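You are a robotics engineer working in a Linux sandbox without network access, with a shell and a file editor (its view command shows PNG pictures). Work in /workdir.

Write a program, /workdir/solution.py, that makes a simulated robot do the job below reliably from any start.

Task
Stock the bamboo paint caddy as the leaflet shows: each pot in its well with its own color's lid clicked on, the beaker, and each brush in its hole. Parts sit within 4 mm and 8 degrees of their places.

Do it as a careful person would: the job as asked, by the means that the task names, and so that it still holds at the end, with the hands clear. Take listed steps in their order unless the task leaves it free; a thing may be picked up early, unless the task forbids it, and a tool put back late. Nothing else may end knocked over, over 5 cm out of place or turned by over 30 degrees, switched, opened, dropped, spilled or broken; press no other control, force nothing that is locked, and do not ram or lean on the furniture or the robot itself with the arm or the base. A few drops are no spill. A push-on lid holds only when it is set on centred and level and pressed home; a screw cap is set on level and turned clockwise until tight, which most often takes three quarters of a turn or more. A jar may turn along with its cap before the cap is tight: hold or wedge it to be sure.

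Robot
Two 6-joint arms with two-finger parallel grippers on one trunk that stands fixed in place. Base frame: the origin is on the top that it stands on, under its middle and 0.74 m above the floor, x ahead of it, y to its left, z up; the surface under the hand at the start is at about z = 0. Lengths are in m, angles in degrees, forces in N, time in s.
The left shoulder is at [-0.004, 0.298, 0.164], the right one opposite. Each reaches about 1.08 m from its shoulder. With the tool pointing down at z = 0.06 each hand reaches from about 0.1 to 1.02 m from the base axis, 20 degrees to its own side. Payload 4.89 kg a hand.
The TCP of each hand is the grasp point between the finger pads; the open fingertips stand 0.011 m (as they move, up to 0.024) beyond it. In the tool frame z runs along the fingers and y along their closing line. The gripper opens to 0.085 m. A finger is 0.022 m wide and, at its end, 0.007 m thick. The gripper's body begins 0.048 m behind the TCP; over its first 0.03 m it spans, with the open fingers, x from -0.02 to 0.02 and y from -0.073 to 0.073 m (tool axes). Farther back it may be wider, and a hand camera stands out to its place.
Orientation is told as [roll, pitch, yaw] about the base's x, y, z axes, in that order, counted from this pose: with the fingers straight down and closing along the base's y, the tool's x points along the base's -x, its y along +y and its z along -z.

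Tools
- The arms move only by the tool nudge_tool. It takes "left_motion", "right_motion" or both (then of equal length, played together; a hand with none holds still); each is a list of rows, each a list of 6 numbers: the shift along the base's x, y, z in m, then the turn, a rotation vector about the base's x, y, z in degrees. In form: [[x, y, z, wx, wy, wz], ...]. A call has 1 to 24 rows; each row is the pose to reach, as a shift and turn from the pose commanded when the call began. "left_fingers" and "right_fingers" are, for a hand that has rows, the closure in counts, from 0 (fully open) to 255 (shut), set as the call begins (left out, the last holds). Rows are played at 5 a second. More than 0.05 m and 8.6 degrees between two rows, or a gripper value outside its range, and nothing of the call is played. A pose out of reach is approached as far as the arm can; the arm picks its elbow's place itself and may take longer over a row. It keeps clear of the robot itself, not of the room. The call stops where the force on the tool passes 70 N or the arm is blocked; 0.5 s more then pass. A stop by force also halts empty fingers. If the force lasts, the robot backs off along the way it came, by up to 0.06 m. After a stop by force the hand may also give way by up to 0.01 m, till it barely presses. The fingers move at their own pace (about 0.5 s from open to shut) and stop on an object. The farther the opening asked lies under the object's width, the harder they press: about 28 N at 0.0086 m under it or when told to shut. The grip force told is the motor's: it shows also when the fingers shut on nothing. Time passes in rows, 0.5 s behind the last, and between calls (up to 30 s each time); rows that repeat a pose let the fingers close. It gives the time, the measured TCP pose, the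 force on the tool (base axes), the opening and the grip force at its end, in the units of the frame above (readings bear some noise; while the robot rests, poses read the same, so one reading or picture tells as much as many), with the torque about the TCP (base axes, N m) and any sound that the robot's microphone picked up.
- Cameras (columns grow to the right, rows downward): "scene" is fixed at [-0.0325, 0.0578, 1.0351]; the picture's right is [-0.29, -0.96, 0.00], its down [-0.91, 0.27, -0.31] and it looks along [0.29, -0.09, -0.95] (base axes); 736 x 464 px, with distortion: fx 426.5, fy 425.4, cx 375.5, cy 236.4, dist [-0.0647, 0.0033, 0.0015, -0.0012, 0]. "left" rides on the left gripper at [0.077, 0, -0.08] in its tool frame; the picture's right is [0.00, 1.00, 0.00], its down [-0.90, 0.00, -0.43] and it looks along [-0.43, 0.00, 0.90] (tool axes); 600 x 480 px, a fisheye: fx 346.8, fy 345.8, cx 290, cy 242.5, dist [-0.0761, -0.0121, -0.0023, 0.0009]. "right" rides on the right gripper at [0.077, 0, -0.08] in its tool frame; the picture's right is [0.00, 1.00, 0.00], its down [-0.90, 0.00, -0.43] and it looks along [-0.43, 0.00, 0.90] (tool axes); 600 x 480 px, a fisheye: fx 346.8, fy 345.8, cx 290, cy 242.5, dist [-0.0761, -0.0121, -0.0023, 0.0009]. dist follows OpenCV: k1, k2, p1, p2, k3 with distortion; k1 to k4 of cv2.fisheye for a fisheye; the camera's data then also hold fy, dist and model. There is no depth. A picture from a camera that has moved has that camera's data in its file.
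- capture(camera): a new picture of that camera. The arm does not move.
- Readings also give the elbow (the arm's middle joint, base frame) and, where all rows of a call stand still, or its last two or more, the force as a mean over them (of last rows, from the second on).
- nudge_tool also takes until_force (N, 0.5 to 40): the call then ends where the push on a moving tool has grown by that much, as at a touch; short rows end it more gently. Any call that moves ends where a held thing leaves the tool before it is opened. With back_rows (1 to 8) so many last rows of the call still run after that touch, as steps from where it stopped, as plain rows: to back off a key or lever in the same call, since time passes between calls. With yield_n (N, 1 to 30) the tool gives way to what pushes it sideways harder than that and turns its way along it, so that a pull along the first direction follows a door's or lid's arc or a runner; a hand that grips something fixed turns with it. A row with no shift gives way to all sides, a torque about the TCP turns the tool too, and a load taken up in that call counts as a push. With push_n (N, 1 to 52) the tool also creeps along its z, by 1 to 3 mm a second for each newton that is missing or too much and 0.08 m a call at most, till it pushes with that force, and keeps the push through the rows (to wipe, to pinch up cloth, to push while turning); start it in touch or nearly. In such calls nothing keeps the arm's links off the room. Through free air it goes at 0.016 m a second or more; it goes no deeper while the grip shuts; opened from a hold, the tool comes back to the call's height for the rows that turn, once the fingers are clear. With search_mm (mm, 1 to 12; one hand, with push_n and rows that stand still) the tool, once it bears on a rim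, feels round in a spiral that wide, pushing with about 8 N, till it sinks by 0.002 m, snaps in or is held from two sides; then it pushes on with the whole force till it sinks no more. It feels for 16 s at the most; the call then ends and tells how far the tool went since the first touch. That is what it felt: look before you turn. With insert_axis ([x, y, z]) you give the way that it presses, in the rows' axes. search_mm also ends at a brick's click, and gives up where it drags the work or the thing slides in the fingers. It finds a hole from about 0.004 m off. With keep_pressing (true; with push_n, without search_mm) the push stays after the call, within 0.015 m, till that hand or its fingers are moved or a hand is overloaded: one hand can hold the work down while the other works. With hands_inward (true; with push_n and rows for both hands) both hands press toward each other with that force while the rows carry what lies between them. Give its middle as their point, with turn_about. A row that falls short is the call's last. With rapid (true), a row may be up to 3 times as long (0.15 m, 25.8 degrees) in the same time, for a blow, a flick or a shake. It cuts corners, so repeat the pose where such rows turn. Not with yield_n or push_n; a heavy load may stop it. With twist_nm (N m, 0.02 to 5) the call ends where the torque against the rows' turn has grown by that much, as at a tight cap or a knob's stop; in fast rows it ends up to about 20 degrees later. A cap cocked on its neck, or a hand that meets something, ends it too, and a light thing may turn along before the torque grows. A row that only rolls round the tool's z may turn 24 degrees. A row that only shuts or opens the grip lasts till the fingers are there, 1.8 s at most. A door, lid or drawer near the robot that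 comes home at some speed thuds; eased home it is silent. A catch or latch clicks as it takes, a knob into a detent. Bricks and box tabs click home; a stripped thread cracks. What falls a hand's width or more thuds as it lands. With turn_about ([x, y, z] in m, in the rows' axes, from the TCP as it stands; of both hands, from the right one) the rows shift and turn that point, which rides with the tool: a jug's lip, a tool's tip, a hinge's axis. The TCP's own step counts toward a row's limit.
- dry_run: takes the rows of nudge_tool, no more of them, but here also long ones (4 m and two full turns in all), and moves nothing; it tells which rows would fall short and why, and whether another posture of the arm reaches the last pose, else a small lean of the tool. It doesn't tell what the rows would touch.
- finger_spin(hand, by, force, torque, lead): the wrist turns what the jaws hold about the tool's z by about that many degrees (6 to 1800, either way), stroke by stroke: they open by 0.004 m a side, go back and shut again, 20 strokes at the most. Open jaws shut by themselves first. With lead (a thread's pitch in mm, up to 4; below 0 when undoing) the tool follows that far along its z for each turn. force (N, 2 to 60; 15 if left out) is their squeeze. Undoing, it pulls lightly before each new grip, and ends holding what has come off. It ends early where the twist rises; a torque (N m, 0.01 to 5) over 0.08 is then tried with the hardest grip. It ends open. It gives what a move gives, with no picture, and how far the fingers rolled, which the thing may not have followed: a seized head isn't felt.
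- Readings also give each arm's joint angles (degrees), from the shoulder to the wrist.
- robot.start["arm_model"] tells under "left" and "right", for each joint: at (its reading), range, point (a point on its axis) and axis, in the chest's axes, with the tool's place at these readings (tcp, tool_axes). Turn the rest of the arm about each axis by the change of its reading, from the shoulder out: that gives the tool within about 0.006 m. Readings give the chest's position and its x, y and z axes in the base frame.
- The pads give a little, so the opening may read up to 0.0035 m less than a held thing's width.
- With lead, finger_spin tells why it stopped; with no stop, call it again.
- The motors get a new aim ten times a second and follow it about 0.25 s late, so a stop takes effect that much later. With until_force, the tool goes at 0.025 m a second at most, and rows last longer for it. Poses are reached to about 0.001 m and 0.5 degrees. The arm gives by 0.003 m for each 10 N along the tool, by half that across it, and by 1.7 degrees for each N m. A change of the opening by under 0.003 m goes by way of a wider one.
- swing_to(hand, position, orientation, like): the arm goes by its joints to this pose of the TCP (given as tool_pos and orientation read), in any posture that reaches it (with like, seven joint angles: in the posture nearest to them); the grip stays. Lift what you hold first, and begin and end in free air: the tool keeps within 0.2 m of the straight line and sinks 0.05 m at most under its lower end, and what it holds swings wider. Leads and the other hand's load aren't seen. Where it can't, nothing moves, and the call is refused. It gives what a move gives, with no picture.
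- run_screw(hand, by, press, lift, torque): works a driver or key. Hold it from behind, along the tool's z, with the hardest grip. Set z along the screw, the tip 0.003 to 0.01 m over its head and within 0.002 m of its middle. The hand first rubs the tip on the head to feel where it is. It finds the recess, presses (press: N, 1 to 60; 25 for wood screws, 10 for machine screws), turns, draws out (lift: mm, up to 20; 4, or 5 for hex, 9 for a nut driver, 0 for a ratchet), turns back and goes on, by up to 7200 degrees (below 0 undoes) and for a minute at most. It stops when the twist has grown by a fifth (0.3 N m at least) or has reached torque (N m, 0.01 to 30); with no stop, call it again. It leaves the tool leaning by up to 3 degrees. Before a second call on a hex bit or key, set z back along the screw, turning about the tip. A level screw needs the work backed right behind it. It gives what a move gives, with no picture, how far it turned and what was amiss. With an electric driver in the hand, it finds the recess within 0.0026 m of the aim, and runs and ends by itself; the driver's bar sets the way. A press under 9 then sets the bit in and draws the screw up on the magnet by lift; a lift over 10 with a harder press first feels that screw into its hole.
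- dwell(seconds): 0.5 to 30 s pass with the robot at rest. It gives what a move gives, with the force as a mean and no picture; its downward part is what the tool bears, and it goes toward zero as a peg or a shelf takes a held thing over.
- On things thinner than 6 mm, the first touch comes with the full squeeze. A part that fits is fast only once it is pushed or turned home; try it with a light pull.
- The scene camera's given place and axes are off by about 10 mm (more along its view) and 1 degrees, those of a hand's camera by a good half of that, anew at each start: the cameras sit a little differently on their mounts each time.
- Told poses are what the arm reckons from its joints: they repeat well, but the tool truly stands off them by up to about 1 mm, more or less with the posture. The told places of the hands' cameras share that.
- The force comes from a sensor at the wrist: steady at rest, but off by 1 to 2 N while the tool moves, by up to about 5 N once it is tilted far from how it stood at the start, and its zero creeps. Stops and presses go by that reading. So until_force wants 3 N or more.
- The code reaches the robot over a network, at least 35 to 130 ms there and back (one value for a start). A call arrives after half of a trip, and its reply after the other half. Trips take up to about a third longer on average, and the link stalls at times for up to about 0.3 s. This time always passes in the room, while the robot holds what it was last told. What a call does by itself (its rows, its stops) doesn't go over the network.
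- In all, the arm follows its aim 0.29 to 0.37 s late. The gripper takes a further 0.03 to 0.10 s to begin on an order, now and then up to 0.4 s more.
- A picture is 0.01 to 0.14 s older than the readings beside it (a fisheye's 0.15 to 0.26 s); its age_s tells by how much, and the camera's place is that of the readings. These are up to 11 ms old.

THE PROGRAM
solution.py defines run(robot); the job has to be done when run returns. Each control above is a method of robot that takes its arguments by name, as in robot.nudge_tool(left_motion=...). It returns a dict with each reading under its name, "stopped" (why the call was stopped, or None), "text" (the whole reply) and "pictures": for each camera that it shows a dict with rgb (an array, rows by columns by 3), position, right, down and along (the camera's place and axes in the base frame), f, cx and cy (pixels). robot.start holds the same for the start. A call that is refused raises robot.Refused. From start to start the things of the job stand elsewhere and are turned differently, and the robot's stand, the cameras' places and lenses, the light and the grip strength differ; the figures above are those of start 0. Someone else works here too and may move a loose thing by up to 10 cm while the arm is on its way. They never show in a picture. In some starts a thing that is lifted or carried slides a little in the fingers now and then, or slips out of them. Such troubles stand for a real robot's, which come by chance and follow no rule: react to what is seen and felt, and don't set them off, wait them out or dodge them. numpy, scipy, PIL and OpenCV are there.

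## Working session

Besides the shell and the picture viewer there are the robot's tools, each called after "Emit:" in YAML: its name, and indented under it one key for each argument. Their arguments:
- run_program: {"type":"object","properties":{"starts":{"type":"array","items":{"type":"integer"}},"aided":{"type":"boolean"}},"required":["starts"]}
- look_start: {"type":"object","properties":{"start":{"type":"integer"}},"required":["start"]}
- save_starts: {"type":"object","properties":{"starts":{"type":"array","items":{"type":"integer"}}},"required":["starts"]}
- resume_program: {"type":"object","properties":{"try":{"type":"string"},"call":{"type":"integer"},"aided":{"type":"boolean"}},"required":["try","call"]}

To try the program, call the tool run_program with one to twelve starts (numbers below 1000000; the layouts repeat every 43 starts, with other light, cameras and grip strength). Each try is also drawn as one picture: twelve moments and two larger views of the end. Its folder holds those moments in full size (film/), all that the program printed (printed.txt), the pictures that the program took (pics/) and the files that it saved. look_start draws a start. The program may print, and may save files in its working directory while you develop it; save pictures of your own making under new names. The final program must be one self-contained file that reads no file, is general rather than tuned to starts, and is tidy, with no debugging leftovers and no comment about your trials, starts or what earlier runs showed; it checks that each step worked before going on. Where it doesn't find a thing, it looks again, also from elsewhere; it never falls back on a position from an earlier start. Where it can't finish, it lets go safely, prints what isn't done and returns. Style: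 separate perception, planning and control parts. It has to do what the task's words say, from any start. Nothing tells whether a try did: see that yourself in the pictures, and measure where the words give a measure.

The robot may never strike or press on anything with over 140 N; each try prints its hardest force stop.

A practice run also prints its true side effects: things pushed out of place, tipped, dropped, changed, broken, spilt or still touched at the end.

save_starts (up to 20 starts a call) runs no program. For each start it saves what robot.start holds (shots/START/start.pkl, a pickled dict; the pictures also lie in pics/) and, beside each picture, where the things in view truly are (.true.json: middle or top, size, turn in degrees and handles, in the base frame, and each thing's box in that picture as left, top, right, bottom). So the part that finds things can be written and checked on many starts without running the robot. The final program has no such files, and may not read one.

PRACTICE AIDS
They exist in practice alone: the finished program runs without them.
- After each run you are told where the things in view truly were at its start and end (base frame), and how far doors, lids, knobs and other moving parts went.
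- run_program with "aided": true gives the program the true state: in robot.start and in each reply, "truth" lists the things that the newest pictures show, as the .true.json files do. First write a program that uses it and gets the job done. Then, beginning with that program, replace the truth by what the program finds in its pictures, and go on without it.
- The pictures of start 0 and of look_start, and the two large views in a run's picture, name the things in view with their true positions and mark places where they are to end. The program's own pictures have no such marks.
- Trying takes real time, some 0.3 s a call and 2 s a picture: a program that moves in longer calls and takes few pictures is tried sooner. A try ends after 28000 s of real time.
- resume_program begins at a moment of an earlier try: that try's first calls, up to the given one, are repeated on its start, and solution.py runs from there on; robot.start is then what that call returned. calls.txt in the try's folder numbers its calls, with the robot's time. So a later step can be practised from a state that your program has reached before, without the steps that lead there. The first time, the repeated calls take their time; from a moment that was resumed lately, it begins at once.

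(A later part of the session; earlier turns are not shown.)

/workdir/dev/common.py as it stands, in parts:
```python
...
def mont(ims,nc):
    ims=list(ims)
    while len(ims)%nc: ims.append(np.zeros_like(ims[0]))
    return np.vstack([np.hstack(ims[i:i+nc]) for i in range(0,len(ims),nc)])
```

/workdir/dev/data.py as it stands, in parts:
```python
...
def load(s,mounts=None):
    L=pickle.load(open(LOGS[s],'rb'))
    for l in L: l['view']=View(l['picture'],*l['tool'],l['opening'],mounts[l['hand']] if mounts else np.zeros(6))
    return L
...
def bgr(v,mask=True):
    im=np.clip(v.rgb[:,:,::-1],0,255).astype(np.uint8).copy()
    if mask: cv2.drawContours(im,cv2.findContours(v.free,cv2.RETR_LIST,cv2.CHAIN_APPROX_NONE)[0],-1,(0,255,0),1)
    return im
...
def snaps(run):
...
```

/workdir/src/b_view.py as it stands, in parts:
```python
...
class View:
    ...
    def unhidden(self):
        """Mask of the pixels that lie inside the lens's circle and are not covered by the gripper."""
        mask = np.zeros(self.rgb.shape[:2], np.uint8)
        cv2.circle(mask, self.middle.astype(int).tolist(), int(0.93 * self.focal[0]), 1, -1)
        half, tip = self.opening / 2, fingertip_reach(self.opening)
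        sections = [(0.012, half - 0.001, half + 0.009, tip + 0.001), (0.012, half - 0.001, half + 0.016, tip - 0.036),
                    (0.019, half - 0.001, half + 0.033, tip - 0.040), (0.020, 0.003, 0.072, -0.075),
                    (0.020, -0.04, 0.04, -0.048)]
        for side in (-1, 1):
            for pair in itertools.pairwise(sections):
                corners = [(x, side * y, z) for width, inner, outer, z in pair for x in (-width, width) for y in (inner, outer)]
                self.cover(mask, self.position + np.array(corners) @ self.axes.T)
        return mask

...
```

```bash
cd /workdir && cat src/c_kin.py src/d_plan.py src/e_ctrl.py
```

```text
# ======================================================================================
# Planning
# ======================================================================================

UPPER_ARM, FOREARM, WRIST_LINK, TOOL_LENGTH = 0.425, 0.392, 0.100, 0.242
SHOULDER_OFFSET, FOREARM_OFFSET, WRIST_OFFSET = 0.138, 0.007, 0.134


class Arm:
    """Closed-form kinematics of one arm, elbow up, in the posture that it starts in."""

    def __init__(self, start, hand):
        model = start["arm_model"][hand]
        points = np.array(model["point"]) + start["chest position"]
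        self.shoulder = points[0]
        self.side = np.sign((points[5] - points[0]) @ model["axis"][1])

    def to_polar(self, poses):
        """Poses as [heading, wrist reach, TCP height, yaw from the heading, tilt]."""
        poses = np.asarray(poses, float)
        wrist = poses[..., :3] - TOOL_LENGTH * tool_axes(poses)[..., 2] - self.shoulder
        reach = np.sqrt(np.maximum(wrist[..., 0] ** 2 + wrist[..., 1] ** 2 - WRIST_OFFSET ** 2, 0))
        heading = wrap(bearing(wrist) - self.side * np.degrees(np.arctan2(WRIST_OFFSET, reach)))
        return np.stack([heading, reach, poses[..., 2], wrap(poses[..., 3] - heading), poses[..., 4]], -1)

    def from_polar(self, polar):
        heading, reach, height, yaw, tilt = np.moveaxis(np.asarray(polar, float), -1, 0)
        poses = np.stack([0 * height, 0 * height, height, yaw + heading, tilt], -1)
        wrist = reach[..., None] * level(heading) + self.side * WRIST_OFFSET * level(heading + 90)
        poses[..., :2] = (self.shoulder + wrist + TOOL_LENGTH * tool_axes(poses)[..., 2])[..., :2]
        return poses

    def posture(self, poses):
        """For each pose: whether the arm takes it with ease, and its links as capsules."""
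        heading, reach, _, yaw, _ = self.to_polar(poses).T
        along = tool_axes(poses)[..., 2]
        ahead, aside = level(heading), self.side * level(heading + 90)
        wrist = poses[:, :3] - TOOL_LENGTH * along
        link = unit(np.cross(along, level(heading + 90)))
        knuckle = wrist - WRIST_LINK * link
        forearm_end = knuckle - (WRIST_OFFSET - FOREARM_OFFSET) * aside
        out = ((knuckle - self.shoulder) * ahead).sum(1)
        rise = knuckle[:, 2] - self.shoulder[2]
        span = np.hypot(out, rise)
        cosine = (UPPER_ARM ** 2 + span ** 2 - FOREARM ** 2) / (2 * UPPER_ARM * np.maximum(span, 1e-6))
        pitch = (np.arctan2(rise, out) + np.arccos(np.clip(cosine, -1, 1)))[:, None]
        shoulder = np.broadcast_to(self.shoulder, wrist.shape)
        elbow = shoulder + UPPER_ARM * (np.cos(pitch) * ahead + np.sin(pitch) * UP)
        easy = (reach > 0.09) & (span > 0.16) & (span < 0.805) & (abs(yaw) < 160) & (abs(heading) < 165)
        links = {
            "base": (shoulder * [1, 1, 0], shoulder + 0.02 * UP, 0.072),
            "shoulder": (shoulder, shoulder + (SHOULDER_OFFSET + 0.01) * aside, 0.070),
            "upper arm": (shoulder + SHOULDER_OFFSET * aside, elbow + SHOULDER_OFFSET * aside, 0.055),
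            "elbow": (elbow + FOREARM_OFFSET * aside, elbow + (SHOULDER_OFFSET + 0.01) * aside, 0.068),
            "forearm": (elbow + FOREARM_OFFSET * aside, forearm_end, 0.045),
            "wrist 1": (forearm_end - 0.025 * aside, knuckle, 0.045),
            "wrist 2": (knuckle - 0.025 * link, wrist, 0.045),
            "wrist 3": (wrist - 0.025 * along, wrist + 0.07 * along, 0.045),
        }
        return easy, links


def hand_balls(opening):
    """The gripper with its camera as balls [x, y, z, radius] in the tool frame."""
    half = opening / 2
    tip = fingertip_reach(opening)
    balls = [(0, 0, z, 0.040) for z in (-0.09, -0.12, -0.15)]
    balls += [(0.080, 0, -0.101, 0.028), (0.05, 0, -0.12, 0.02), (-0.045, 0, -0.094, 0.026), (-0.045, 0, -0.116, 0.026)]
    for side in (-1, 1):
        balls += [(x, side * (half + 0.004), tip - 0.004, 0.005) for x in (-0.007, 0.0, 0.007)]
        balls += [(x, side * (half + 0.006), tip - back, 0.007) for x in (-0.006, 0.006) for back in (0.016, 0.028)]
        balls += [(x, side * (half + 0.019), tip - 0.048, 0.015) for x in (-0.006, 0.006)]
        balls += [(0, side * (0.6 * half + 0.028), -0.052, 0.022), (0, side * (0.3 * half + 0.040), -0.076, 0.024)]
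    return np.array(balls)


def capsule_gap(points, start, end, radius):
    """Distance from points to the surface of a capsule."""
    axis = end - start
    share = ((points - start) * axis).sum(-1) / np.maximum((axis * axis).sum(-1), 1e-12)
    return np.linalg.norm(points - start - np.clip(share, 0, 1)[..., None] * axis, axis=-1) - radius


def link_balls(links, names):
    """Balls strung along these links: centres (pose, ball, 3) and radii."""
    centres, radii = [], []
    for name in names:
        start, end, radius = links[name]
        count = 9 if name in ("upper arm", "forearm") else 4
        centres += [start + share * (end - start) for share in np.linspace(0, 1, count)]
        radii += [radius] * count
    return np.stack(centres, 1), np.array(radii)


def corner_gap(*beyond):
    """Distance to a solid, from the distances beyond its faces."""
    beyond = np.stack(beyond)
    return np.linalg.norm(np.maximum(beyond, 0), axis=0) + np.minimum(beyond.max(0), 0)


def thing_gap(points, thing):
    offset = points - thing.at(thing.shape.height / 2)
    along = offset @ thing.axis
    across = np.linalg.norm(offset - along[..., None] * thing.axis, axis=-1)
    return corner_gap(across - thing.shape.radius, abs(along) - thing.shape.height / 2)


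def caddy_gap(points, caddy):
    x, y, z = np.moveaxis(into_frame(caddy, points), -1, 0)
    return corner_gap(abs(x) - CADDY_HALF[0], abs(y) - CADDY_HALF[1], z - CADDY_TOP)


def leaflet_gap(points, leaflet):
    x, y, z = np.moveaxis(into_frame(leaflet, points), -1, 0)
    lean = np.radians(LEAFLET_LEAN)
    front = np.maximum(z * np.sin(lean) - x * np.cos(lean), z - LEAFLET_LENGTH * np.cos(lean))
    return corner_gap(front, abs(y) - LEAFLET_WIDTH / 2)


MAST = [
    (np.array([0.0, 0.0, 0.0]), np.array([0.0, 0.0, 0.03]), 0.051),
    (np.array([0.0, 0.0, 0.0]), np.array([0.0, 0.0, 0.09]), 0.030),
    (np.array([0.062, -0.014, 0.097]), np.array([-0.08, -0.014, 0.097]), 0.014),
    (np.array([0.062, 0.014, 0.097]), np.array([-0.08, 0.014, 0.097]), 0.014),
    (np.array([0.007, 0.0, 0.10]), np.array([-0.176, 0.0, 0.80]), 0.020),
]
BODY_MARGIN, FURNITURE_MARGIN = 0.022, 0.012
CLUTTER_HEIGHT, UNSEEN_HEIGHT = 0.030, 0.28
TILTS = (0, 10, -10, 20, -20, 30, -30, 40)
HOVER = 0.075
POLAR_SCALE = np.array([0.008, 1.0, 1.0, 0.002, 0.004])


@dataclass(frozen=True)
class Setting:
    """What counts for one hand's clearances, besides its pose."""
    hand: str
    other_pose: np.ndarray
    opening: float
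    load: Thing = None
    ignore: tuple = ()
    close_up: bool = False


@dataclass(frozen=True)
class Transfer:
    """A way to move a part: the hand, where the other one waits, and the two grasp poses."""
    hand: str
    other_pose: np.ndarray
    pick: np.ndarray
    place: np.ndarray
    cost: float


def other(hand):
    return HANDS[hand == HANDS[0]]


def shifted(poses, shift):
    moved = np.array(poses, float)
    moved[..., :3] += shift
    return moved


def grasp_poses(thing, yaw, tilt):
    yaw, tilt = np.broadcast_arrays(yaw, tilt)
    poses = np.stack([0 * yaw, 0 * yaw, 0 * yaw, yaw, tilt], -1).astype(float)
    return shifted(poses, thing.at(thing.shape.grip_height) - thing.shape.grip_depth * tool_axes(poses)[..., 2])


def sighting_poses(place):
    """Poses drawn back from a place so far that the held part no longer hides it."""
    return shifted(place, -0.095 * tool_axes(place)[..., 2])


def view_poses(target, distance, yaw, tilt):
    """Poses whose camera has the target in the part of the picture that the fingers leave free."""
    yaw, tilt = np.broadcast_arrays(yaw, tilt)
    poses = np.stack([0 * yaw, 0 * yaw, 0 * yaw, yaw, tilt], -1).astype(float)
    sight = CAMERA_AXES @ unit([0.0, -0.15, 1.0])
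    return shifted(poses, target - np.einsum("pij,pj->pi", tool_axes(poses), CAMERA_PLACE + distance * sight))


def in_tool(thing, position, axes):
    return replace(thing, foot=(thing.foot - position) @ axes, axis=thing.axis @ axes)


def in_base(load, position, axes):
    return replace(load, foot=position + axes @ load.foot, axis=axes @ load.axis)


def approach_opening(thing):
    return thing.shape.grip_width + (0.018 if thing.kind == "brush" else 0.013)


def release_opening(thing):
    return thing.shape.grip_width + (0.014 if thing.kind == "brush" else 0.008)


class Planner:
    """Chooses poses and paths that keep the arms clear of the robot and of the room."""

    def __init__(self, start, world):
        self.arms = {hand: Arm(start, hand) for hand in HANDS}
        self.world = world
        self.random = np.random.default_rng(0)

    def slack(self, poses, setting):
        """For each pose, the least clearance beyond the margin; below zero it is not to be taken."""
        poses = np.atleast_2d(poses)
        easy, links = self.arms[setting.hand].posture(poses)
        balls = hand_balls(setting.opening)
        if setting.load is not None:
            shape = setting.load.shape
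            heights = np.linspace(0, shape.height, 2 + int(shape.height / 0.05))
            skin = np.vstack([circle(setting.load.at(h), setting.load.axis, shape.radius, 6)[0] for h in heights])
            balls = np.vstack([balls, np.c_[skin, np.full(len(skin), 0.002)]])
        centres = poses[:, None, :3] + np.einsum("pij,bj->pbi", tool_axes(poses), balls[:, :3])
        wrist, wrist_radii = link_balls(links, ("wrist 1", "wrist 2", "wrist 3"))
        centres, radii = np.hstack([centres, wrist]), np.r_[balls[:, 3], wrist_radii]

        margin = 0.001 if setting.close_up else 0.015
        floor = UNSEEN_HEIGHT if self.world.leaflet is None else 0.0 if setting.close_up else CLUTTER_HEIGHT
        gaps = [centres[..., 2] - floor - margin]
        for start, end, radius in (links[name] for name in ("base", "shoulder", "upper arm")):
            gaps.append(capsule_gap(centres, start[:, None], end[:, None], radius) - BODY_MARGIN)
        slack = (np.min(gaps, 0) - radii).min(1)

        arm, arm_radii = link_balls(links, ("shoulder", "upper arm", "elbow", "forearm"))
        centres, radii = np.hstack([centres, arm]), np.r_[radii, arm_radii]
        gaps = [capsule_gap(centres, *capsule) - FURNITURE_MARGIN for capsule in MAST]
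        gaps += [capsule_gap(centres, *capsule) - BODY_MARGIN
                 for capsule in self.arm_capsules(other(setting.hand), setting.other_pose)]
        gaps += [thing_gap(centres, thing) - margin
                 for name, thing in self.world.things.items() if name not in setting.ignore]
        if self.world.caddy is not None:
            gaps.append(caddy_gap(centres, self.world.caddy) - margin)
        if self.world.leaflet is not None:
            gaps.append(leaflet_gap(centres, self.world.leaflet) - FURNITURE_MARGIN - margin)
        return np.where(easy, np.minimum(slack, (np.min(gaps, 0) - radii).min(1)), -1.0)

    def arm_capsules(self, hand, pose):
        _, links = self.arms[hand].posture(pose[None])
        along = tool_axes(pose)[:, 2]
        capsules = [(start[0], end[0], radius) for start, end, radius in links.values()]
        return capsules + [(pose[:3] - 0.06 * along, pose[:3] - 0.11 * along, 0.105)]

    def rest_poses(self, hand):
        """Poses in which an arm waits out of the other one's way."""
        arm = self.arms[hand]
        return arm.from_polar([(-arm.side * outward, reach, height, 0, 0) for outward, reach, height in (
            (25, 0.40, 0.38), (0, 0.30, 0.55), (-25, 0.28, 0.62), (70, 0.40, 0.38))])

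    def stroke_cost(self, poses, setting, sighting):
        """Cost of coming straight down to each pose and leaving it again; infinite where there is no room."""
        cost = np.full(len(poses), np.inf)
        slack = self.slack(poses, replace(setting, close_up=True))
        stages = [(shifted(poses, lift * UP), True) for lift in (0.015, 0.035, 0.055)]
        stages.append((shifted(poses, HOVER * UP), False))
        if sighting:
            stages.append((sighting_poses(poses), False))
        for stage, close_up in stages:
            alive = slack > 0
            if not alive.any():
                return cost
            slack[alive] = np.minimum(slack[alive], self.slack(stage[alive], replace(setting, close_up=close_up)))
        alive = slack > 0
        _, reach, _, yaw, _ = self.arms[setting.hand].to_polar(poses).T
        awkward = (yaw / 120) ** 2 + 10 * np.maximum(0.22 - reach, 0) + 10 * np.maximum(reach - 0.8, 0)
        cost[alive] = (awkward + 0.01 / (np.maximum(slack, 0) + 0.001))[alive]
        return cost

    def transfers(self, thing, goal, hand, other_pose):
        """The ways in which one hand can bring a part to its goal, one for each tilt that has room."""
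        yaws = np.arange(-180.0, 180.0, 10.0)
        ignore = (thing.name, ("pot", thing.colour)) if thing.kind == "lid" else (thing.name,)
        for tilt in TILTS:
            picks, places = grasp_poses(thing, yaws, tilt), grasp_poses(goal, yaws, tilt)
            setting = Setting(hand, other_pose, approach_opening(thing), ignore=(thing.name,))
            pick_cost = self.stroke_cost(picks, setting, False)
            if np.isfinite(pick_cost.min()):
                setting = Setting(hand, other_pose, release_opening(thing), ignore=ignore)
                place_cost = self.stroke_cost(places, setting, True)
                cost = pick_cost.min() + place_cost.min() + abs(tilt) / 4
                if np.isfinite(cost):
                    yield Transfer(hand, other_pose, picks[pick_cost.argmin()], places[place_cost.argmin()], cost)

    def route(self, start, goal, setting):
        """A clear path as a list of legs, each an array of poses; None if none is found."""
        arm = self.arms[setting.hand]
        ends = arm.to_polar([start, goal])
        least = min(0.0, self.slack(np.array([start, goal]), setting).min() - 0.001)
        nodes = [ends] + [ends + [0, 0, lift, 0, 0] for lift in (0.03, 0.07, 0.12, 0.2)]
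        spread = self.random.uniform(-1, 1, (160, 5)) * [25, 0.15, 0.12, 40, 15 * (setting.load is None)]
        spread[:, 2] += 0.1
        nodes.append(ends[0] + self.random.uniform(0, 1, (160, 5)) * (ends[1] - ends[0]) + spread)
        nodes = np.vstack(nodes)
        nodes = np.vstack([ends, nodes[2:][self.slack(arm.from_polar(nodes[2:]), setting) > 0]])
        lengths = np.linalg.norm((nodes[:, None] - nodes) * POLAR_SCALE, axis=-1) + 0.03
        legs = {}
        for _ in range(400):
            distance, before = dijkstra(lengths, indices=0, return_predecessors=True)
            if not np.isfinite(distance[1]):
                break
            chain = [1]
            while chain[0]:
                chain.insert(0, before[chain[0]])
            for a, b in itertools.pairwise(chain):
                if (a, b) not in legs:
                    legs[a, b] = arm.from_polar(np.linspace(nodes[a], nodes[b], int(lengths[a, b] / 0.012)))
                    if self.slack(legs[a, b], setting).min() < least:
                        lengths[a, b] = lengths[b, a] = np.inf
                        break
            else:
                return [legs[pair] for pair in itertools.pairwise(chain)]
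        return None


# ======================================================================================
# Control
# ======================================================================================

ROW_SHIFT, ROW_TURN, MAX_ROWS = 0.040, 7.5, 24


class Trouble(Exception):
    """A step did not go as meant; the job looks again and tries anew."""


def paced(leg):
    """The poses of a leg spaced into rows, with a gentle start and end."""
    steps = np.diff(leg, axis=0)
    effort = np.maximum(np.linalg.norm(steps[:, :3], axis=1) / ROW_SHIFT, np.linalg.norm(steps[:, 3:], axis=1) / ROW_TURN)
    covered = np.r_[0, np.cumsum(effort)]
    ramp = [0.3, 0.7] if covered[-1] > 1 else [0.5]
    speeds = np.r_[ramp, np.ones(max(0, int(np.ceil(covered[-1] - 2)))), ramp[::-1]]
    marks = covered[-1] * np.cumsum(speeds) / speeds.sum()
    return np.stack([np.interp(marks, covered, column) for column in leg.T], -1)


class Control:
    """Drives the arms and the grippers, and takes the pictures."""

    def __init__(self, robot):
        self.robot = robot
        self.reading = robot.start
        self.mounts = {hand: np.zeros(6) for hand in HANDS}
        self.at_rest = True

    def tool(self, hand):
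        return read_tool(self.reading, hand)

    def pose(self, hand):
        _, tilt, yaw = self.reading[hand + "_orientation"]
        return np.r_[self.reading[hand + "_tool_pos"], yaw, tilt]

    def opening(self, hand):
        return self.reading[hand + "_gripper_width"]

    def rows(self, hand, poses):
        position, axes = self.tool(hand)
        turns = Rotation.from_matrix(tool_axes(poses) @ axes.T).as_rotvec(degrees=True)
        for row in range(1, len(turns)):
            if np.linalg.norm(turns[row] - turns[row - 1]) > 180:
                turns[row] -= 360 * unit(turns[row])
        return np.c_[poses[:, :3] - position, turns]

    def send(self, hand, rows, opening=None, **options):
        """Plays rows in one call; returns why it was stopped, or None."""
        rows = np.asarray(rows, float)
        options[hand + "_motion"] = rows.tolist()
        if opening is not None:
            options[hand + "_fingers"] = int(np.clip(round(255 * (1 - opening / MAX_OPENING)), 0, 255))
        try:
            self.reading = self.robot.nudge_tool(**options)
        except self.robot.Refused as refusal:
            raise Trouble(f"a move was refused: {refusal}") from refusal
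        self.at_rest = len(rows) > 1 and np.allclose(rows[-3:], rows[-1]) and not self.reading["stopped"]
        return self.reading["stopped"]

    def follow(self, hand, legs, opening=None):
        """Moves through free air along these legs and comes to rest at their end."""
        poses = np.vstack([paced(leg) for leg in legs] + [legs[-1][-1]] * 2)
        for part in np.array_split(poses, -(-len(poses) // (MAX_ROWS - 1))):
            stopped = self.send(hand, self.rows(hand, part), opening)
            if stopped:
                raise Trouble(stopped)
            miss = self.rows(hand, part[-1:])[0]
            if np.linalg.norm(miss[:3]) > 0.012 or np.linalg.norm(miss[3:]) > 4:
                raise Trouble(f"the {hand} hand fell short of its pose")

    def glide(self, hand, goal, opening=None):
        """Moves straight to a pose nearby."""
        start = self.pose(hand)
        start[3] = goal[3] + wrap(start[3] - goal[3])
        self.follow(hand, [np.array([start, goal])], opening)

    def trim(self, hand, goal):
        """Moves to a pose nearby and works off what the arm leaves over."""
        for _ in range(4):
            miss = self.rows(hand, goal[None])[0]
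            if np.linalg.norm(miss[:2]) < 0.0004 and abs(miss[2]) < 0.001 and np.linalg.norm(miss[3:]) < 0.5:
                return
            if np.linalg.norm(miss[:3]) > 0.005 or np.linalg.norm(miss[3:]) > 2:
                self.glide(hand, goal)
            else:
                self.send(hand, [miss])

    def set_opening(self, hand, opening):
        self.send(hand, np.zeros((2, 6)), opening)

    def in_reach(self, hand, legs):
        """Asks the robot whether it would get all along these legs."""
        poses = np.vstack(legs)
        poses = poses[np.unique(np.linspace(0, len(poses) - 1, MAX_ROWS).round().astype(int))]
        try:
            answer = self.robot.dry_run(**{hand + "_motion": self.rows(hand, poses).tolist()})
        except self.robot.Refused:
            return False
        return "fall short" not in answer["text"]

    def look(self, hand):
        if not self.at_rest:
            self.send(hand, np.zeros((2, 6)))
        picture = self.robot.capture(camera=hand)["pictures"][hand]
        return View(picture, *self.tool(hand), self.opening(hand), self.mounts[hand])
```

```bash
cd /workdir && cat dev/common.py dev/data.py dev/spy.py dev/pl1.py dev/x4.py dev/fit3.py dev/fit2.py
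```

```text
import pickle,json,numpy as np,cv2
def truth(s):
    T={}
    for k in [s%43]+([s%43+43] if s%43 in (14,33,39) else []):
      for c in ('scene','left','right'):
        for t in json.load(open(f'/workdir/shots/{k}/pics/000_{c}.true.json'))['things']: T[t['name']]=t
    return T
def start(s): return pickle.load(open(f'/workdir/shots/{s}/start.pkl','rb'))
def mont(ims,nc):
    ims=list(ims)
    while len(ims)%nc: ims.append(np.zeros_like(ims[0]))
    return np.vstack([np.hstack(ims[i:i+nc]) for i in range(0,len(ims),nc)])
import glob,os
exec(''.join(open(f).read() for f in sorted(glob.glob('/workdir/src/*.py'))))
from common import *
np.set_printoptions(precision=2,suppress=True,linewidth=200)
LOGS={int(f.split('start')[1].split('/')[0]):f for f in ['/workdir/runs/009_start20/log.pkl']+sorted(glob.glob('/workdir/runs/010_*/log.pkl'))}
def load(s,mounts=None):
    L=pickle.load(open(LOGS[s],'rb'))
    for l in L: l['view']=View(l['picture'],*l['tool'],l['opening'],mounts[l['hand']] if mounts else np.zeros(6))
    return L
def tworld(T):
    w=World()
    for n,t in T.items():
        k=n.split()
        if k[-1]=='caddy': w.caddy=np.r_[t['centre'][:2],t['yaw']]
        elif k[-1] in ('pot','lid','beaker','brush'): w.things[k[-1],k[0]]=Thing(k[-1],k[0],np.r_[t['centre'][:2],t['foot_top_z'][0]])
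    if all(('lid',c) in w.things for c in ('orange','pink','purple')):
      o,p,u=(w.things['lid',c].foot for c in ('orange','pink','purple'))
      for c,f in (('teal',o+(p-o)/3),('black',o+(p-o)*2/3),('blue',u+(p-o)*2/3)): w.things.setdefault(('lid',c),Thing('lid',c,f))
    return w
def bgr(v,mask=True):
    im=np.clip(v.rgb[:,:,::-1],0,255).astype(np.uint8).copy()
    if mask: cv2.drawContours(im,cv2.findContours(v.free,cv2.RETR_LIST,cv2.CHAIN_APPROX_NONE)[0],-1,(0,255,0),1)
    return im
M0={'left':np.array([-.0062,-.0002,-.0039,-.1,.07,-.53]),'right':np.array([-.0028,.0002,-.0001,.15,.12,-.42])}
def snaps(run):
    out=[]
    for f in sorted(glob.glob(f'/workdir/runs/{run}/snap_*.pkl')):
        s=pickle.load(open(f,'rb'));h=s['hand']
        if h=='scene': continue
        p=s['pictures'][h]
        if 'last' in s: t,R=read_tool(s['last'],h);o=s['last'][h+'_gripper_width']
        else:
            R=np.c_[p['right'],p['down'],p['along']]@CAMERA_AXES.T;t=p['position']-R@CAMERA_PLACE-(np.array([.0009,-.00055,.0013]) if h=='left' else 0);o=.085
        s['view']=View(p,t,R,o,M0[h]);out.append(s)
    return out
import pickle as _pickle
class Spy:
    """development wrapper: logs every call"""
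    def __init__(s,r):
        s.r=r; s.start=r.start; s.Refused=r.Refused; s.n=0; s.f=open('spy.pkl','wb'); s.t=open('spy.txt','w')
        _pickle.dump(dict(n=0,name='start',args={},reply=r.start),s.f)
    def __getattr__(s,name):
        def call(**a):
            try: r=getattr(s.r,name)(**a)
            except s.r.Refused as e:
                print(s.n,name,'REFUSED',e,file=s.t,flush=True); raise
            s.n+=1
            _pickle.dump(dict(n=s.n,name=name,args=a,reply=r),s.f); s.f.flush()
            ex=[l for l in r['text'].split('\n') if not l.startswith(('left_','right_','chest','t:','left joints','right joints','taken','every row'))]
            h='left' if 'left_motion' in a else 'right'
            if name=='nudge_tool': print(s.n,r['t'],h[0],len(a[h+'_motion']),r[h+'_tool_pos'],r[h+'_orientation'],'F',r[h+'_force'],'w',r[h+'_gripper_width'],r[h+'_grip_force'],*ex,file=s.t,flush=True)
            else: print(s.n,name,*ex,file=s.t,flush=True)
            return r
        return call
exec(''.join(open(f'../src/{f}.py').read() for f in ('a_head','c_kin','d_plan')))
from common import *
import time
def true_world(s):
    T=truth(s%43);w=World();c=T['bamboo paint caddy'];w.caddy=np.r_[c['centre'][:2],c['yaw']]
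    for n,t in T.items():
        if 'caddy' in n: continue
        k=n.split();w.things[k[-1],k[0]]=Thing(k[-1],k[0],np.r_[t['centre'][:2],t['foot_top_z'][0]])
    o,p,u=(w.things['lid',c].foot for c in ('orange','pink','purple'))
    for c,f in (('teal',o+(p-o)/3),('black',o+(p-o)*2/3),('blue',u+(p-o)*2/3)): w.things['lid',c]=Thing('lid',c,f)
    w.leaflet=np.array([.556,p[1]+.21,0])
    return w
if __name__=='__main__':
  for s in range(43):
    w=true_world(s);P=Planner(start(s),w);t=time.time();out=[]
    for name in sum(LEAFLET_STEPS,[]):
        txt=''
        for h in HANDS:
            for i,rest in enumerate(P.rest_poses(other(h))):
                tr=next(P.transfers(w.things[name],w.seat(name),h,rest),None)
                if tr: txt+=h[0].upper()+(f'{tr.pick[4]:.0f}' if tr.pick[4] else '')+"'"*i;break
        out.append(txt or '###');w.things[name]=w.seat(name)
    print(s,' '.join(out),round(time.time()-t))
import pickle
def run(robot):
    robot=Spy(robot)
    w=World();P=Planner(robot.start,w);C=Control(robot);T={};log=[]
    def note(r):
        for t in r.get('truth',[]): T[t['name']]=t
    note(robot.start)
    def snap(h,tag):
        r=robot.capture(camera=h);note(r)
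        log.append(dict(tag=tag,hand=h,picture=r['pictures'][h],tool=C.tool(h),opening=C.opening(h),truth=dict(T)))
    def S(h,**k): return Setting(h,C.pose(other(h)),C.opening(h),**k)
    def travel(h,g,opening=None):
        legs=P.route(C.pose(h),np.array(g,float),S(h))
        if legs is None: print('no route',h,g); return False
        if not C.in_reach(h,legs): print('dry fail',h,g); return False
        C.follow(h,legs,opening); return True
    try:
        for h in HANDS:
            p=C.pose(h);p[2]=max(p[2],.34);C.glide(h,p)
        for h,views in (('right',[(.5,-.45,.33,0,0),(.40,-.42,.33,0,15)]),('left',[(.5,-.08,.33,0,0),(.33,-.1,.33,0,20),(.33,.18,.33,0,20),(.5,.2,.33,0,0)])):
            for g in views:
                if travel(h,g): snap(h,'survey')
            travel(h,P.rest_poses(h)[0])
        def world():
            c=T['bamboo paint caddy'];w.caddy=np.r_[c['centre'][:2],c['yaw']]
            for n,t in T.items():
                k=n.split()
                if k[-1] in ('pot','lid','beaker','brush'): w.things[k[-1],k[0]]=Thing(k[-1],k[0],np.r_[t['centre'][:2],t['foot_top_z'][0]])
            o,p,u=(w.things['lid',c].foot for c in ('orange','pink','purple'))
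            for c,f in (('teal',o+(p-o)/3),('black',o+(p-o)*2/3),('blue',u+(p-o)*2/3)): w.things['lid',c]=Thing('lid',c,f)
            w.leaflet=np.array([.53,p[1]+.22,0])
        world()
        for h,names in (('left',[('pot','black'),('pot','yellow'),('pot','orange'),('beaker','white'),('lid','teal')]),('right',[('lid','black'),('lid','yellow'),('lid','purple'),('pot','purple'),('brush','blue'),('brush','green')])):
            centre=from_frame(w.caddy,[0,0,CADDY_TOP]);hd=bearing(centre-P.arms[h].shoulder)
            for rel,dist in ((-100,.22),(0,.28),(0,.19),(100,.22)):
                yw,ds,tl=[a.ravel() for a in np.meshgrid(np.arange(-40,41,10.),[0,.04,.08,.14],[0,10,-10,20,-20,30])]
                poses=view_poses(centre,(dist+ds)[:,None],hd+rel+yw,tl)
                cost=np.where(P.slack(poses,S(h))>0,abs(yw)/20+ds*25+abs(tl)/8,np.inf)
                if np.isfinite(cost.min()) and travel(h,poses[cost.argmin()]): snap(h,'cal')
            for name in names:
                world()
                tr=min(P.transfers(w.things[name],w.seat(name),h,C.pose(other(h))),key=lambda t:t.cost,default=None)
                if tr is None: print('no transfer',name); continue
                if travel(h,shifted(tr.pick,HOVER*UP),approach_opening(w.things[name])): snap(h,'hover %s %s'%name)
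                else: continue
                if name in (('beaker','white'),('lid','black'),('pot','black'),('brush','blue'),('brush','green')):
                    old=w.things[name].foot;world()
                    if np.linalg.norm(old-w.things[name].foot)>.002: print('moved',name);continue
                    C.glide(h,tr.pick);snap(h,'grasp %s %s'%name);C.glide(h,shifted(tr.pick,HOVER*UP))
            travel(h,P.rest_poses(h)[0],.085)
    finally:
        pickle.dump(log,open('log.pkl','wb'))
exec(open('fit2.py').read().split("D=np.zeros")[0])
G=np.array([[x,y,19.6] for y in (34,-38) for x in (-124,-59,6,71)]+[[134,y,5.65] for y in (46,0,-46)]);G[3]=[74,34,23]
fs=sorted(glob.glob('../runs/006_start0/snap_*cal.pkl'))
for h in ('right','left'):
  S=[s for s in (pickle.load(open(f,'rb')) for f in fs) if s['hand']==h]
  P=[s['pictures'][h] for s in S]
  D=np.zeros((len(P),6));dk=np.zeros(6);X,N=model(G)
  for it,rng in enumerate([16,12,8,5,3,2,2,2]):
    obs=[]
    for p,d in zip(P,D):
        C,R=cam(p,d);px=proj(p,C,R,X,dk);tn=proj(p,C,R,X+1e-4*np.cross([0,0,1],N),dk)-px;n=np.c_[tn[:,1],-tn[:,0]];n/=np.linalg.norm(n,axis=1)[:,None]
        n*=np.sign(((proj(p,C,R,X+1e-4*N,dk)-px)*n).sum(1))[:,None]
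        f=cv2.GaussianBlur(p['rgb'].astype(np.float32),(0,0),.7)
        s=np.arange(-rng,rng+.01,.1);Q=px[:,None]+s[None,:,None]*n[:,None]
        A=map_coordinates(f[...,0],[Q[...,1],Q[...,0]],order=3);B=map_coordinates(f[...,2]-f[...,0],[Q[...,1],Q[...,0]],order=3)
        A[528:]=B[528:]
        g=np.gradient(A,axis=1)*10;k=g.argmax(1);ok=(g.max(1)>3)&(k>0)&(k<len(s)-1)&(px[:,1]<295)&(px[:,1]>5)&(px[:,0]>5)&(px[:,0]<595)&(np.hypot(px[:,0]-290,px[:,1]-242)<325)
        ok[528:]&=((C-X)*N).sum(1)[528:]<0
        obs.append((ok,(px+s[k][:,None]*n)[ok],n[ok]))
    def res(x): return np.concatenate([((proj(p,*cam(p,d),X[ok],x[60:] if it>5 else dk)-q)*n).sum(1) for p,d,(ok,q,n) in zip(P,x[:60].reshape(-1,6),obs)])
    r=least_squares(res,np.r_[D.ravel(),dk if it>5 else []],loss='cauchy',f_scale=max(.4,rng/6),max_nfev=15); D=r.x[:60].reshape(-1,6)
    if it>5: dk=r.x[60:]
    if it in (5,7):
      print(h,'median',np.median(abs(r.fun)),dk[:4],dk[4:]*100)
      T=[]
      for s,p,d in zip(S,P,D):
        C,R=cam(p,d);Rt=ori2R(s['last'][h+'_orientation']);t=np.array(s['last'][h+'_tool_pos'])
        a=np.radians(25.5);M=np.c_[[0,1,0],[-np.cos(a),0,-np.sin(a)],[-np.sin(a),0,np.cos(a)]]
        T.append(np.r_[d,1000*M.T@(Rt.T@(C-t)-[.077,0,-.08]),Rot.from_matrix(M.T@Rt.T@R).as_rotvec(degrees=True),1000*(p['position']-t-Rt@[.077,0,-.08])])
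      T=np.array(T)
      if it==5: print(T)
      print(T.std(0))
from common import *
from xlib import *
import glob
from scipy.optimize import least_squares
from scipy.ndimage import map_coordinates
np.set_printoptions(precision=2,suppress=True,linewidth=200)
fs=sorted(glob.glob('../runs/005_start0/snap_*.pkl'))
P=[pickle.load(open(f,'rb'))['pictures']['left'] for f in fs[5:16]]
def proj(p,C,Rc,X,dk=np.zeros(6)):
    Y=(X-C)@Rc
    r=np.hypot(Y[:,0],Y[:,1]); th=np.arctan2(r,Y[:,2]); k=p['dist']+np.r_[dk[4:6],0,0]
    td=th*(1+k[0]*th**2+k[1]*th**4+k[2]*th**6+k[3]*th**8)
    return np.c_[(p['f']+dk[0])*td*Y[:,0]/r+p['cx']+dk[2],(p['fy']+dk[1])*td*Y[:,1]/r+p['cy']+dk[3]]
a=np.radians(77);u=np.array([np.cos(a),np.sin(a),0]);v=np.array([-np.sin(a),np.cos(a),0]);O=np.array([.41,-.05,.024])
G=np.array([[x,y,19.5] for y in (36,-36) for x in (-124.5,-59.5,5.5,70.5)]+[[134,y,5.5] for y in (46,0,-46)]);G[3,2]=23
ang=np.linspace(0,2*np.pi,48,endpoint=False);cs=np.c_[np.cos(ang),np.sin(ang)]
t=np.linspace(-.97,.97,60);o=np.ones(60)
RP=np.vstack([np.c_[155*t,73*o],np.c_[155*t,-73*o],np.c_[155*o,73*t],np.c_[-155*o,73*t]]);RN=np.repeat([[0,1],[0,-1],[1,0],[-1,0]],60,0)
def model(G):
    q=np.vstack([(G[:,None,:2]+G[:,None,2:]*cs).reshape(-1,2),RP])/1000
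    n=np.vstack([np.tile(cs,(11,1)),RN])
    return O+q[:,:1]*u+q[:,1:]*v, n[:,:1]*u+n[:,1:]*v
def cam(p,d):
    R=np.c_[p['right'],p['down'],p['along']]; R=Rot.from_matrix(R).as_matrix()
    return p['position']+R@d[:3]/1000,R@Rot.from_rotvec(d[3:],degrees=True).as_matrix()
D=np.zeros((len(P),6));dk=np.zeros(6)
for it,rng in enumerate([16,12,8,5,3,2,2,2,2,2]):
    obs=[]
    X,N=model(G)
    for p,d in zip(P,D):
        C,R=cam(p,d);px=proj(p,C,R,X,dk);tn=proj(p,C,R,X+1e-4*np.cross([0,0,1],N),dk)-px;n=np.c_[tn[:,1],-tn[:,0]];n/=np.linalg.norm(n,axis=1)[:,None]
        n*=np.sign(((proj(p,C,R,X+1e-4*N,dk)-px)*n).sum(1))[:,None]
        f=cv2.GaussianBlur(p['rgb'].astype(np.float32),(0,0),.7)
        s=np.arange(-rng,rng+.01,.25);Q=px[:,None]+s[None,:,None]*n[:,None]
        A=map_coordinates(f[...,0],[Q[...,1],Q[...,0]],order=3);B=map_coordinates(f[...,2]-f[...,0],[Q[...,1],Q[...,0]],order=3)
        A[528:]=B[528:]
        g=np.gradient(A,axis=1)*4;k=g.argmax(1);ok=(g.max(1)>3)&(k>0)&(k<len(s)-1)&(px[:,1]<295)&(px[:,1]>5)&(px[:,0]>5)&(px[:,0]<595)&(np.hypot(px[:,0]-290,px[:,1]-242)<325)
        ok[528:]&=((C-X)*N).sum(1)[528:]<0
        obs.append((ok,(px+s[k][:,None]*n)[ok],n[ok]))
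    fg=it>=4;fk=it>=8
    def un(x):
        return x[:66].reshape(-1,6),(x[66:99].reshape(-1,3) if fg else G),(x[99:] if fk else dk)
    def res(x):
        D_,G_,k_=un(x);X,_=model(G_)
        return np.concatenate([((proj(p,*cam(p,d),X[ok],k_)-q)*n).sum(1) for p,d,(ok,q,n) in zip(P,D_,obs)])
    r=least_squares(res,np.r_[D.ravel(),G.ravel() if fg else [],dk if fk else []],loss='cauchy',f_scale=max(.4,rng/6),max_nfev=15)
    D,G,dk=un(r.x)
    print(it,len(r.fun),np.median(abs(r.fun)))
    if it in (7,9): print(D);print(G.T);print(dk[:4],dk[4:]*100)
```

View /workdir/start0/pics/000_scene.png

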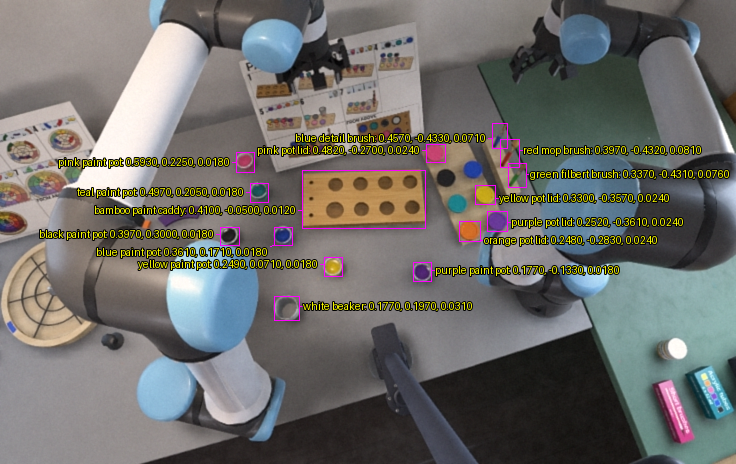

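```bash
cd /workdir/dev && sed -i 's/(0.020, -0.04, 0.04, -0.048)\]/(0.020, -0.04, 0.04, -0.070)]/' ../src/b_view.py && cat > t1.py <<'E'
from data import *
ims=[]
for s in (5,24):
    L=load(s)
    print([l['tag'] for l in L])
    ims+=[bgr(l['view']) for l in L if l['tag']=='survey']
cv2.imwrite('v1.png',cv2.resize(mont(ims,3),None,fx=.8,fy=.8,interpolation=cv2.INTER_AREA))
E
python t1.py
```

```text
['survey', 'survey', 'survey', 'survey', 'survey', 'survey', 'cal', 'cal', 'cal', 'cal', 'hover pot black', 'grasp pot black', 'hover pot yellow', 'hover pot orange', 'hover lid teal', 'cal', 'cal', 'cal', 'cal', 'hover lid black', 'grasp lid black', 'hover lid yellow', 'hover lid purple', 'hover pot purple', 'hover brush blue', 'grasp brush blue', 'hover brush green', 'grasp brush green']
['survey', 'survey', 'survey', 'survey', 'survey', 'survey', 'cal', 'cal', 'cal', 'cal', 'hover pot black', 'grasp pot black', 'hover pot yellow', 'hover pot orange', 'hover lid teal', 'cal', 'cal', 'cal', 'cal', 'hover lid black', 'grasp lid black', 'hover lid yellow', 'hover lid purple', 'hover pot purple', 'hover brush blue', 'grasp brush blue', 'hover brush green', 'grasp brush green']
```

View /workdir/dev/v1.png

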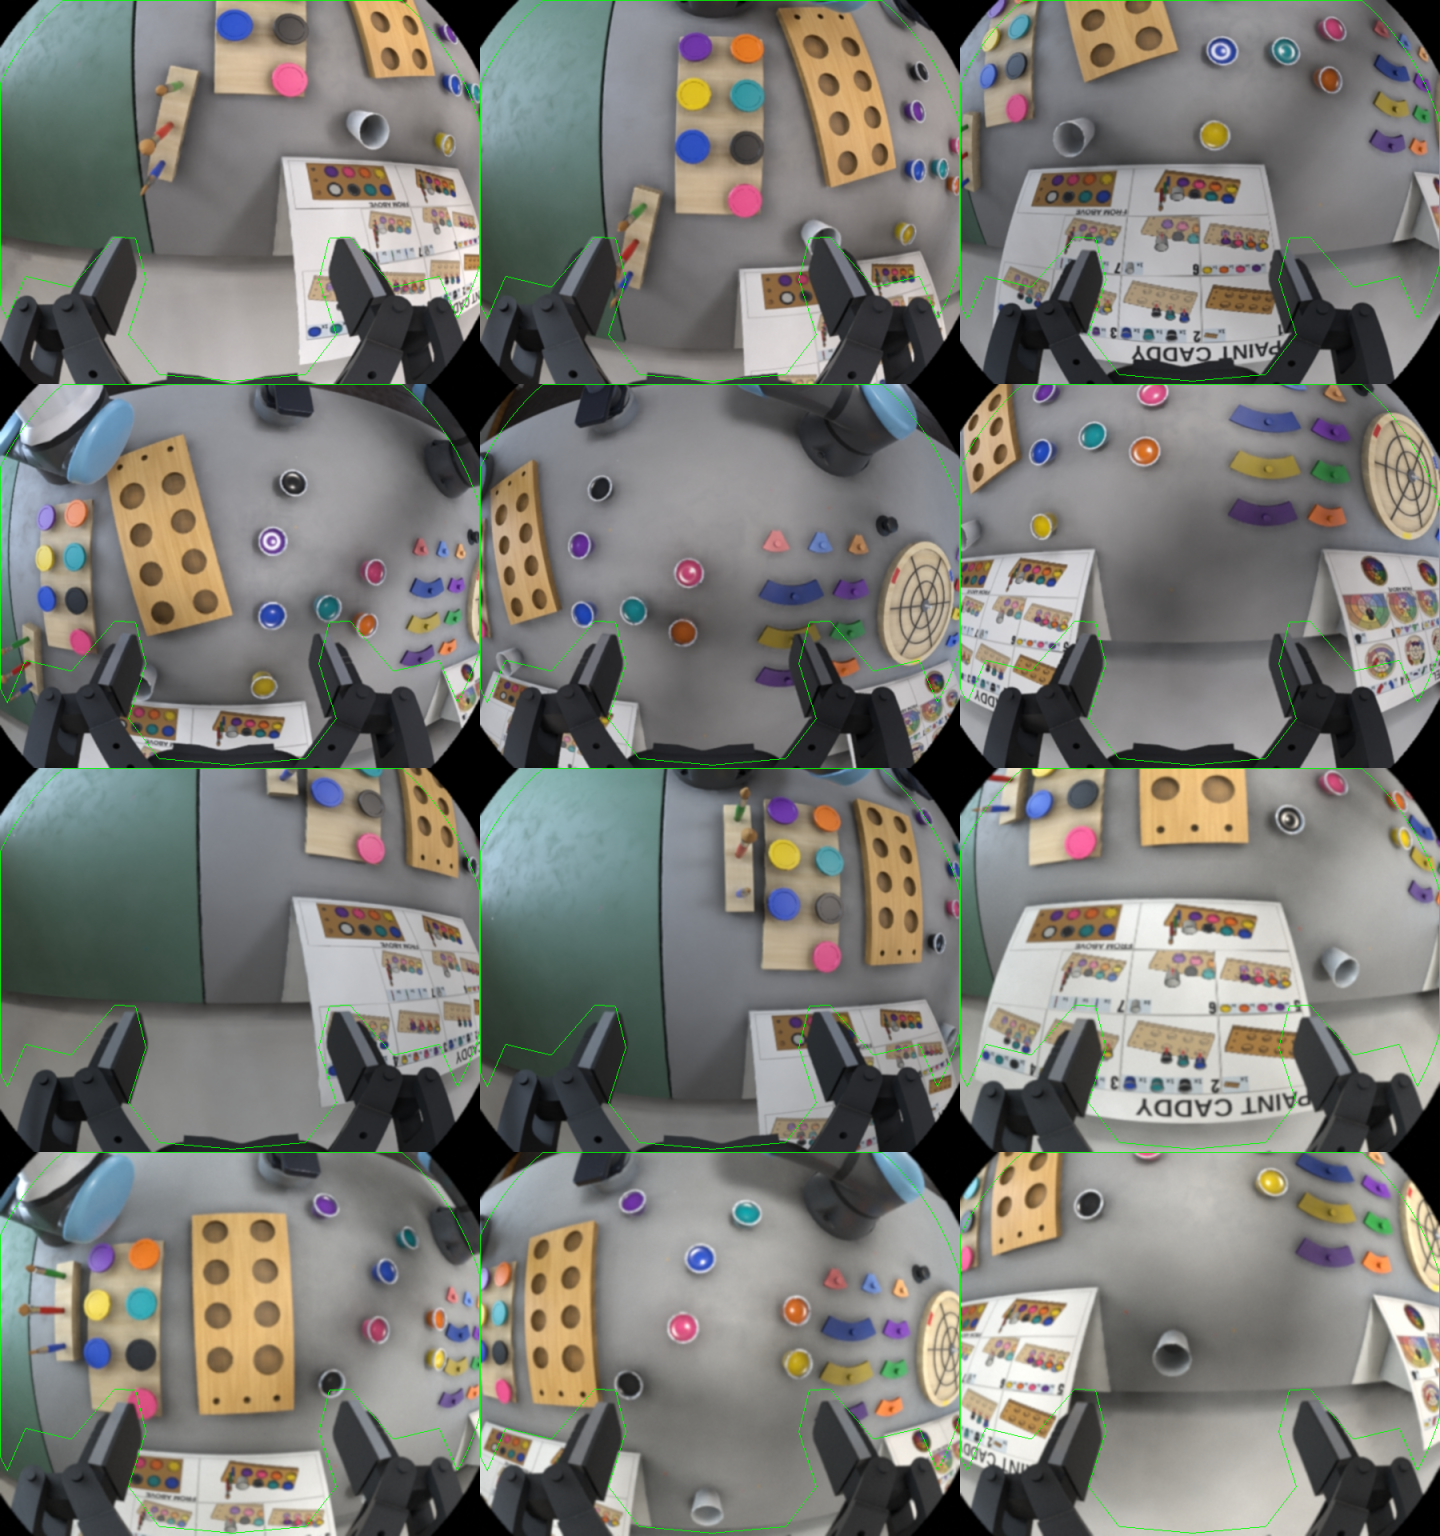

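```bash
cd /workdir/dev && cat > t1.py <<'E'
from data import *
S=snaps('006_start0')
ims=[bgr(S[i]['view']) for i in (20,21,22,24,25,26,27,28,29,31,32,33,35,36,37,38)]
cv2.imwrite('v1.png',cv2.resize(mont(ims,4),None,fx=.75,fy=.75,interpolation=cv2.INTER_AREA))
for i in range(20,len(S)): print(i,S[i]['hand'],S[i]['view'].position,S[i]['view'].opening,S[i].keys() if i==20 else '')
E
python t1.py; ls ../runs/006_start0 | tr '\n' ' '
```

```text
20 left [0.25 0.07 0.12] 0.0604 dict_keys(['stopped', 'text', 'taken', 'truth', 'pictures', 'tag', 'hand', 'last', 'view'])
21 left [0.25 0.07 0.13] 0.0424 
22 left [ 0.42 -0.18  0.13] 0.0424 
23 left [ 0.42 -0.18  0.05] 0.0424 
24 left [ 0.42 -0.18  0.13] 0.0544 
25 left [ 0.33 -0.36  0.11] 0.0655 
26 left [ 0.33 -0.36  0.13] 0.0512 
27 left [ 0.42 -0.18  0.15] 0.0512 
28 left [ 0.42 -0.18  0.07] 0.0512 
29 left [ 0.42 -0.18  0.06] 0.0508 
30 left [ 0.42 -0.18  0.11] 0.06 
31 left [0.18 0.2  0.15] 0.0701 
32 left [0.18 0.2  0.16] 0.0536 
33 left [0.39 0.03 0.16] 0.0536 
34 left [0.39 0.03 0.16] 0.0643 
35 right [ 0.4  -0.43  0.2 ] 0.0408 
36 right [ 0.4  -0.43  0.12] 0.0408 
37 right [ 0.4  -0.43  0.17] 0.0144 
38 right [0.39 0.09 0.21] 0.0144 
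39 right [0.39 0.09 0.15] 0.0144 
40 right [0.39 0.09 0.22] 0.0352 
41 right [ 0.46 -0.43  0.2 ] 0.0404 
42 right [ 0.46 -0.43  0.1 ] 0.0404 
43 right [ 0.46 -0.43  0.15] 0.012 
44 right [0.48 0.07 0.19] 0.012 
45 right [0.48 0.07 0.13] 0.012 
46 right [0.48 0.07 0.22] 0.0355 
calls.txt film film.png pics printed.txt snap_000_cal.pkl snap_001_cal.pkl snap_002_cal.pkl snap_003_cal.pkl snap_004_cal.pkl snap_005_cal.pkl snap_006_cal.pkl snap_007_cal.pkl snap_008_cal.pkl snap_009_cal.pkl snap_010_cal.pkl snap_011_cal.pkl snap_012_cal.pkl snap_013_cal.pkl snap_014_cal.pkl snap_015_cal.pkl snap_016_cal.pkl snap_017_cal.pkl snap_018_cal.pkl snap_019_cal.pkl snap_020_pot.pkl snap_021_potheld.pkl snap_022_potheld.pkl snap_023_potin.pkl snap_024_potin.pkl snap_025_lid.pkl snap_026_lidheld.pkl snap_027_lidheld.pkl snap_028_lidheld.pkl snap_029_lidon.pkl snap_030_lidon.pkl snap_031_beaker.pkl snap_032_beakerheld.pkl snap_033_beakerheld.pkl snap_034_beakerin.pkl snap_035_brush.pkl snap_036_brush.pkl snap_037_brushheld.pkl snap_038_brushheld.pkl snap_039_brushheld.pkl snap_040_brushin.pkl snap_041_brush.pkl snap_042_brush.pkl snap_043_brushheld.pkl snap_044_brushheld.pkl snap_045_brushheld.pkl snap_046_brushin.pkl solution.py 
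```

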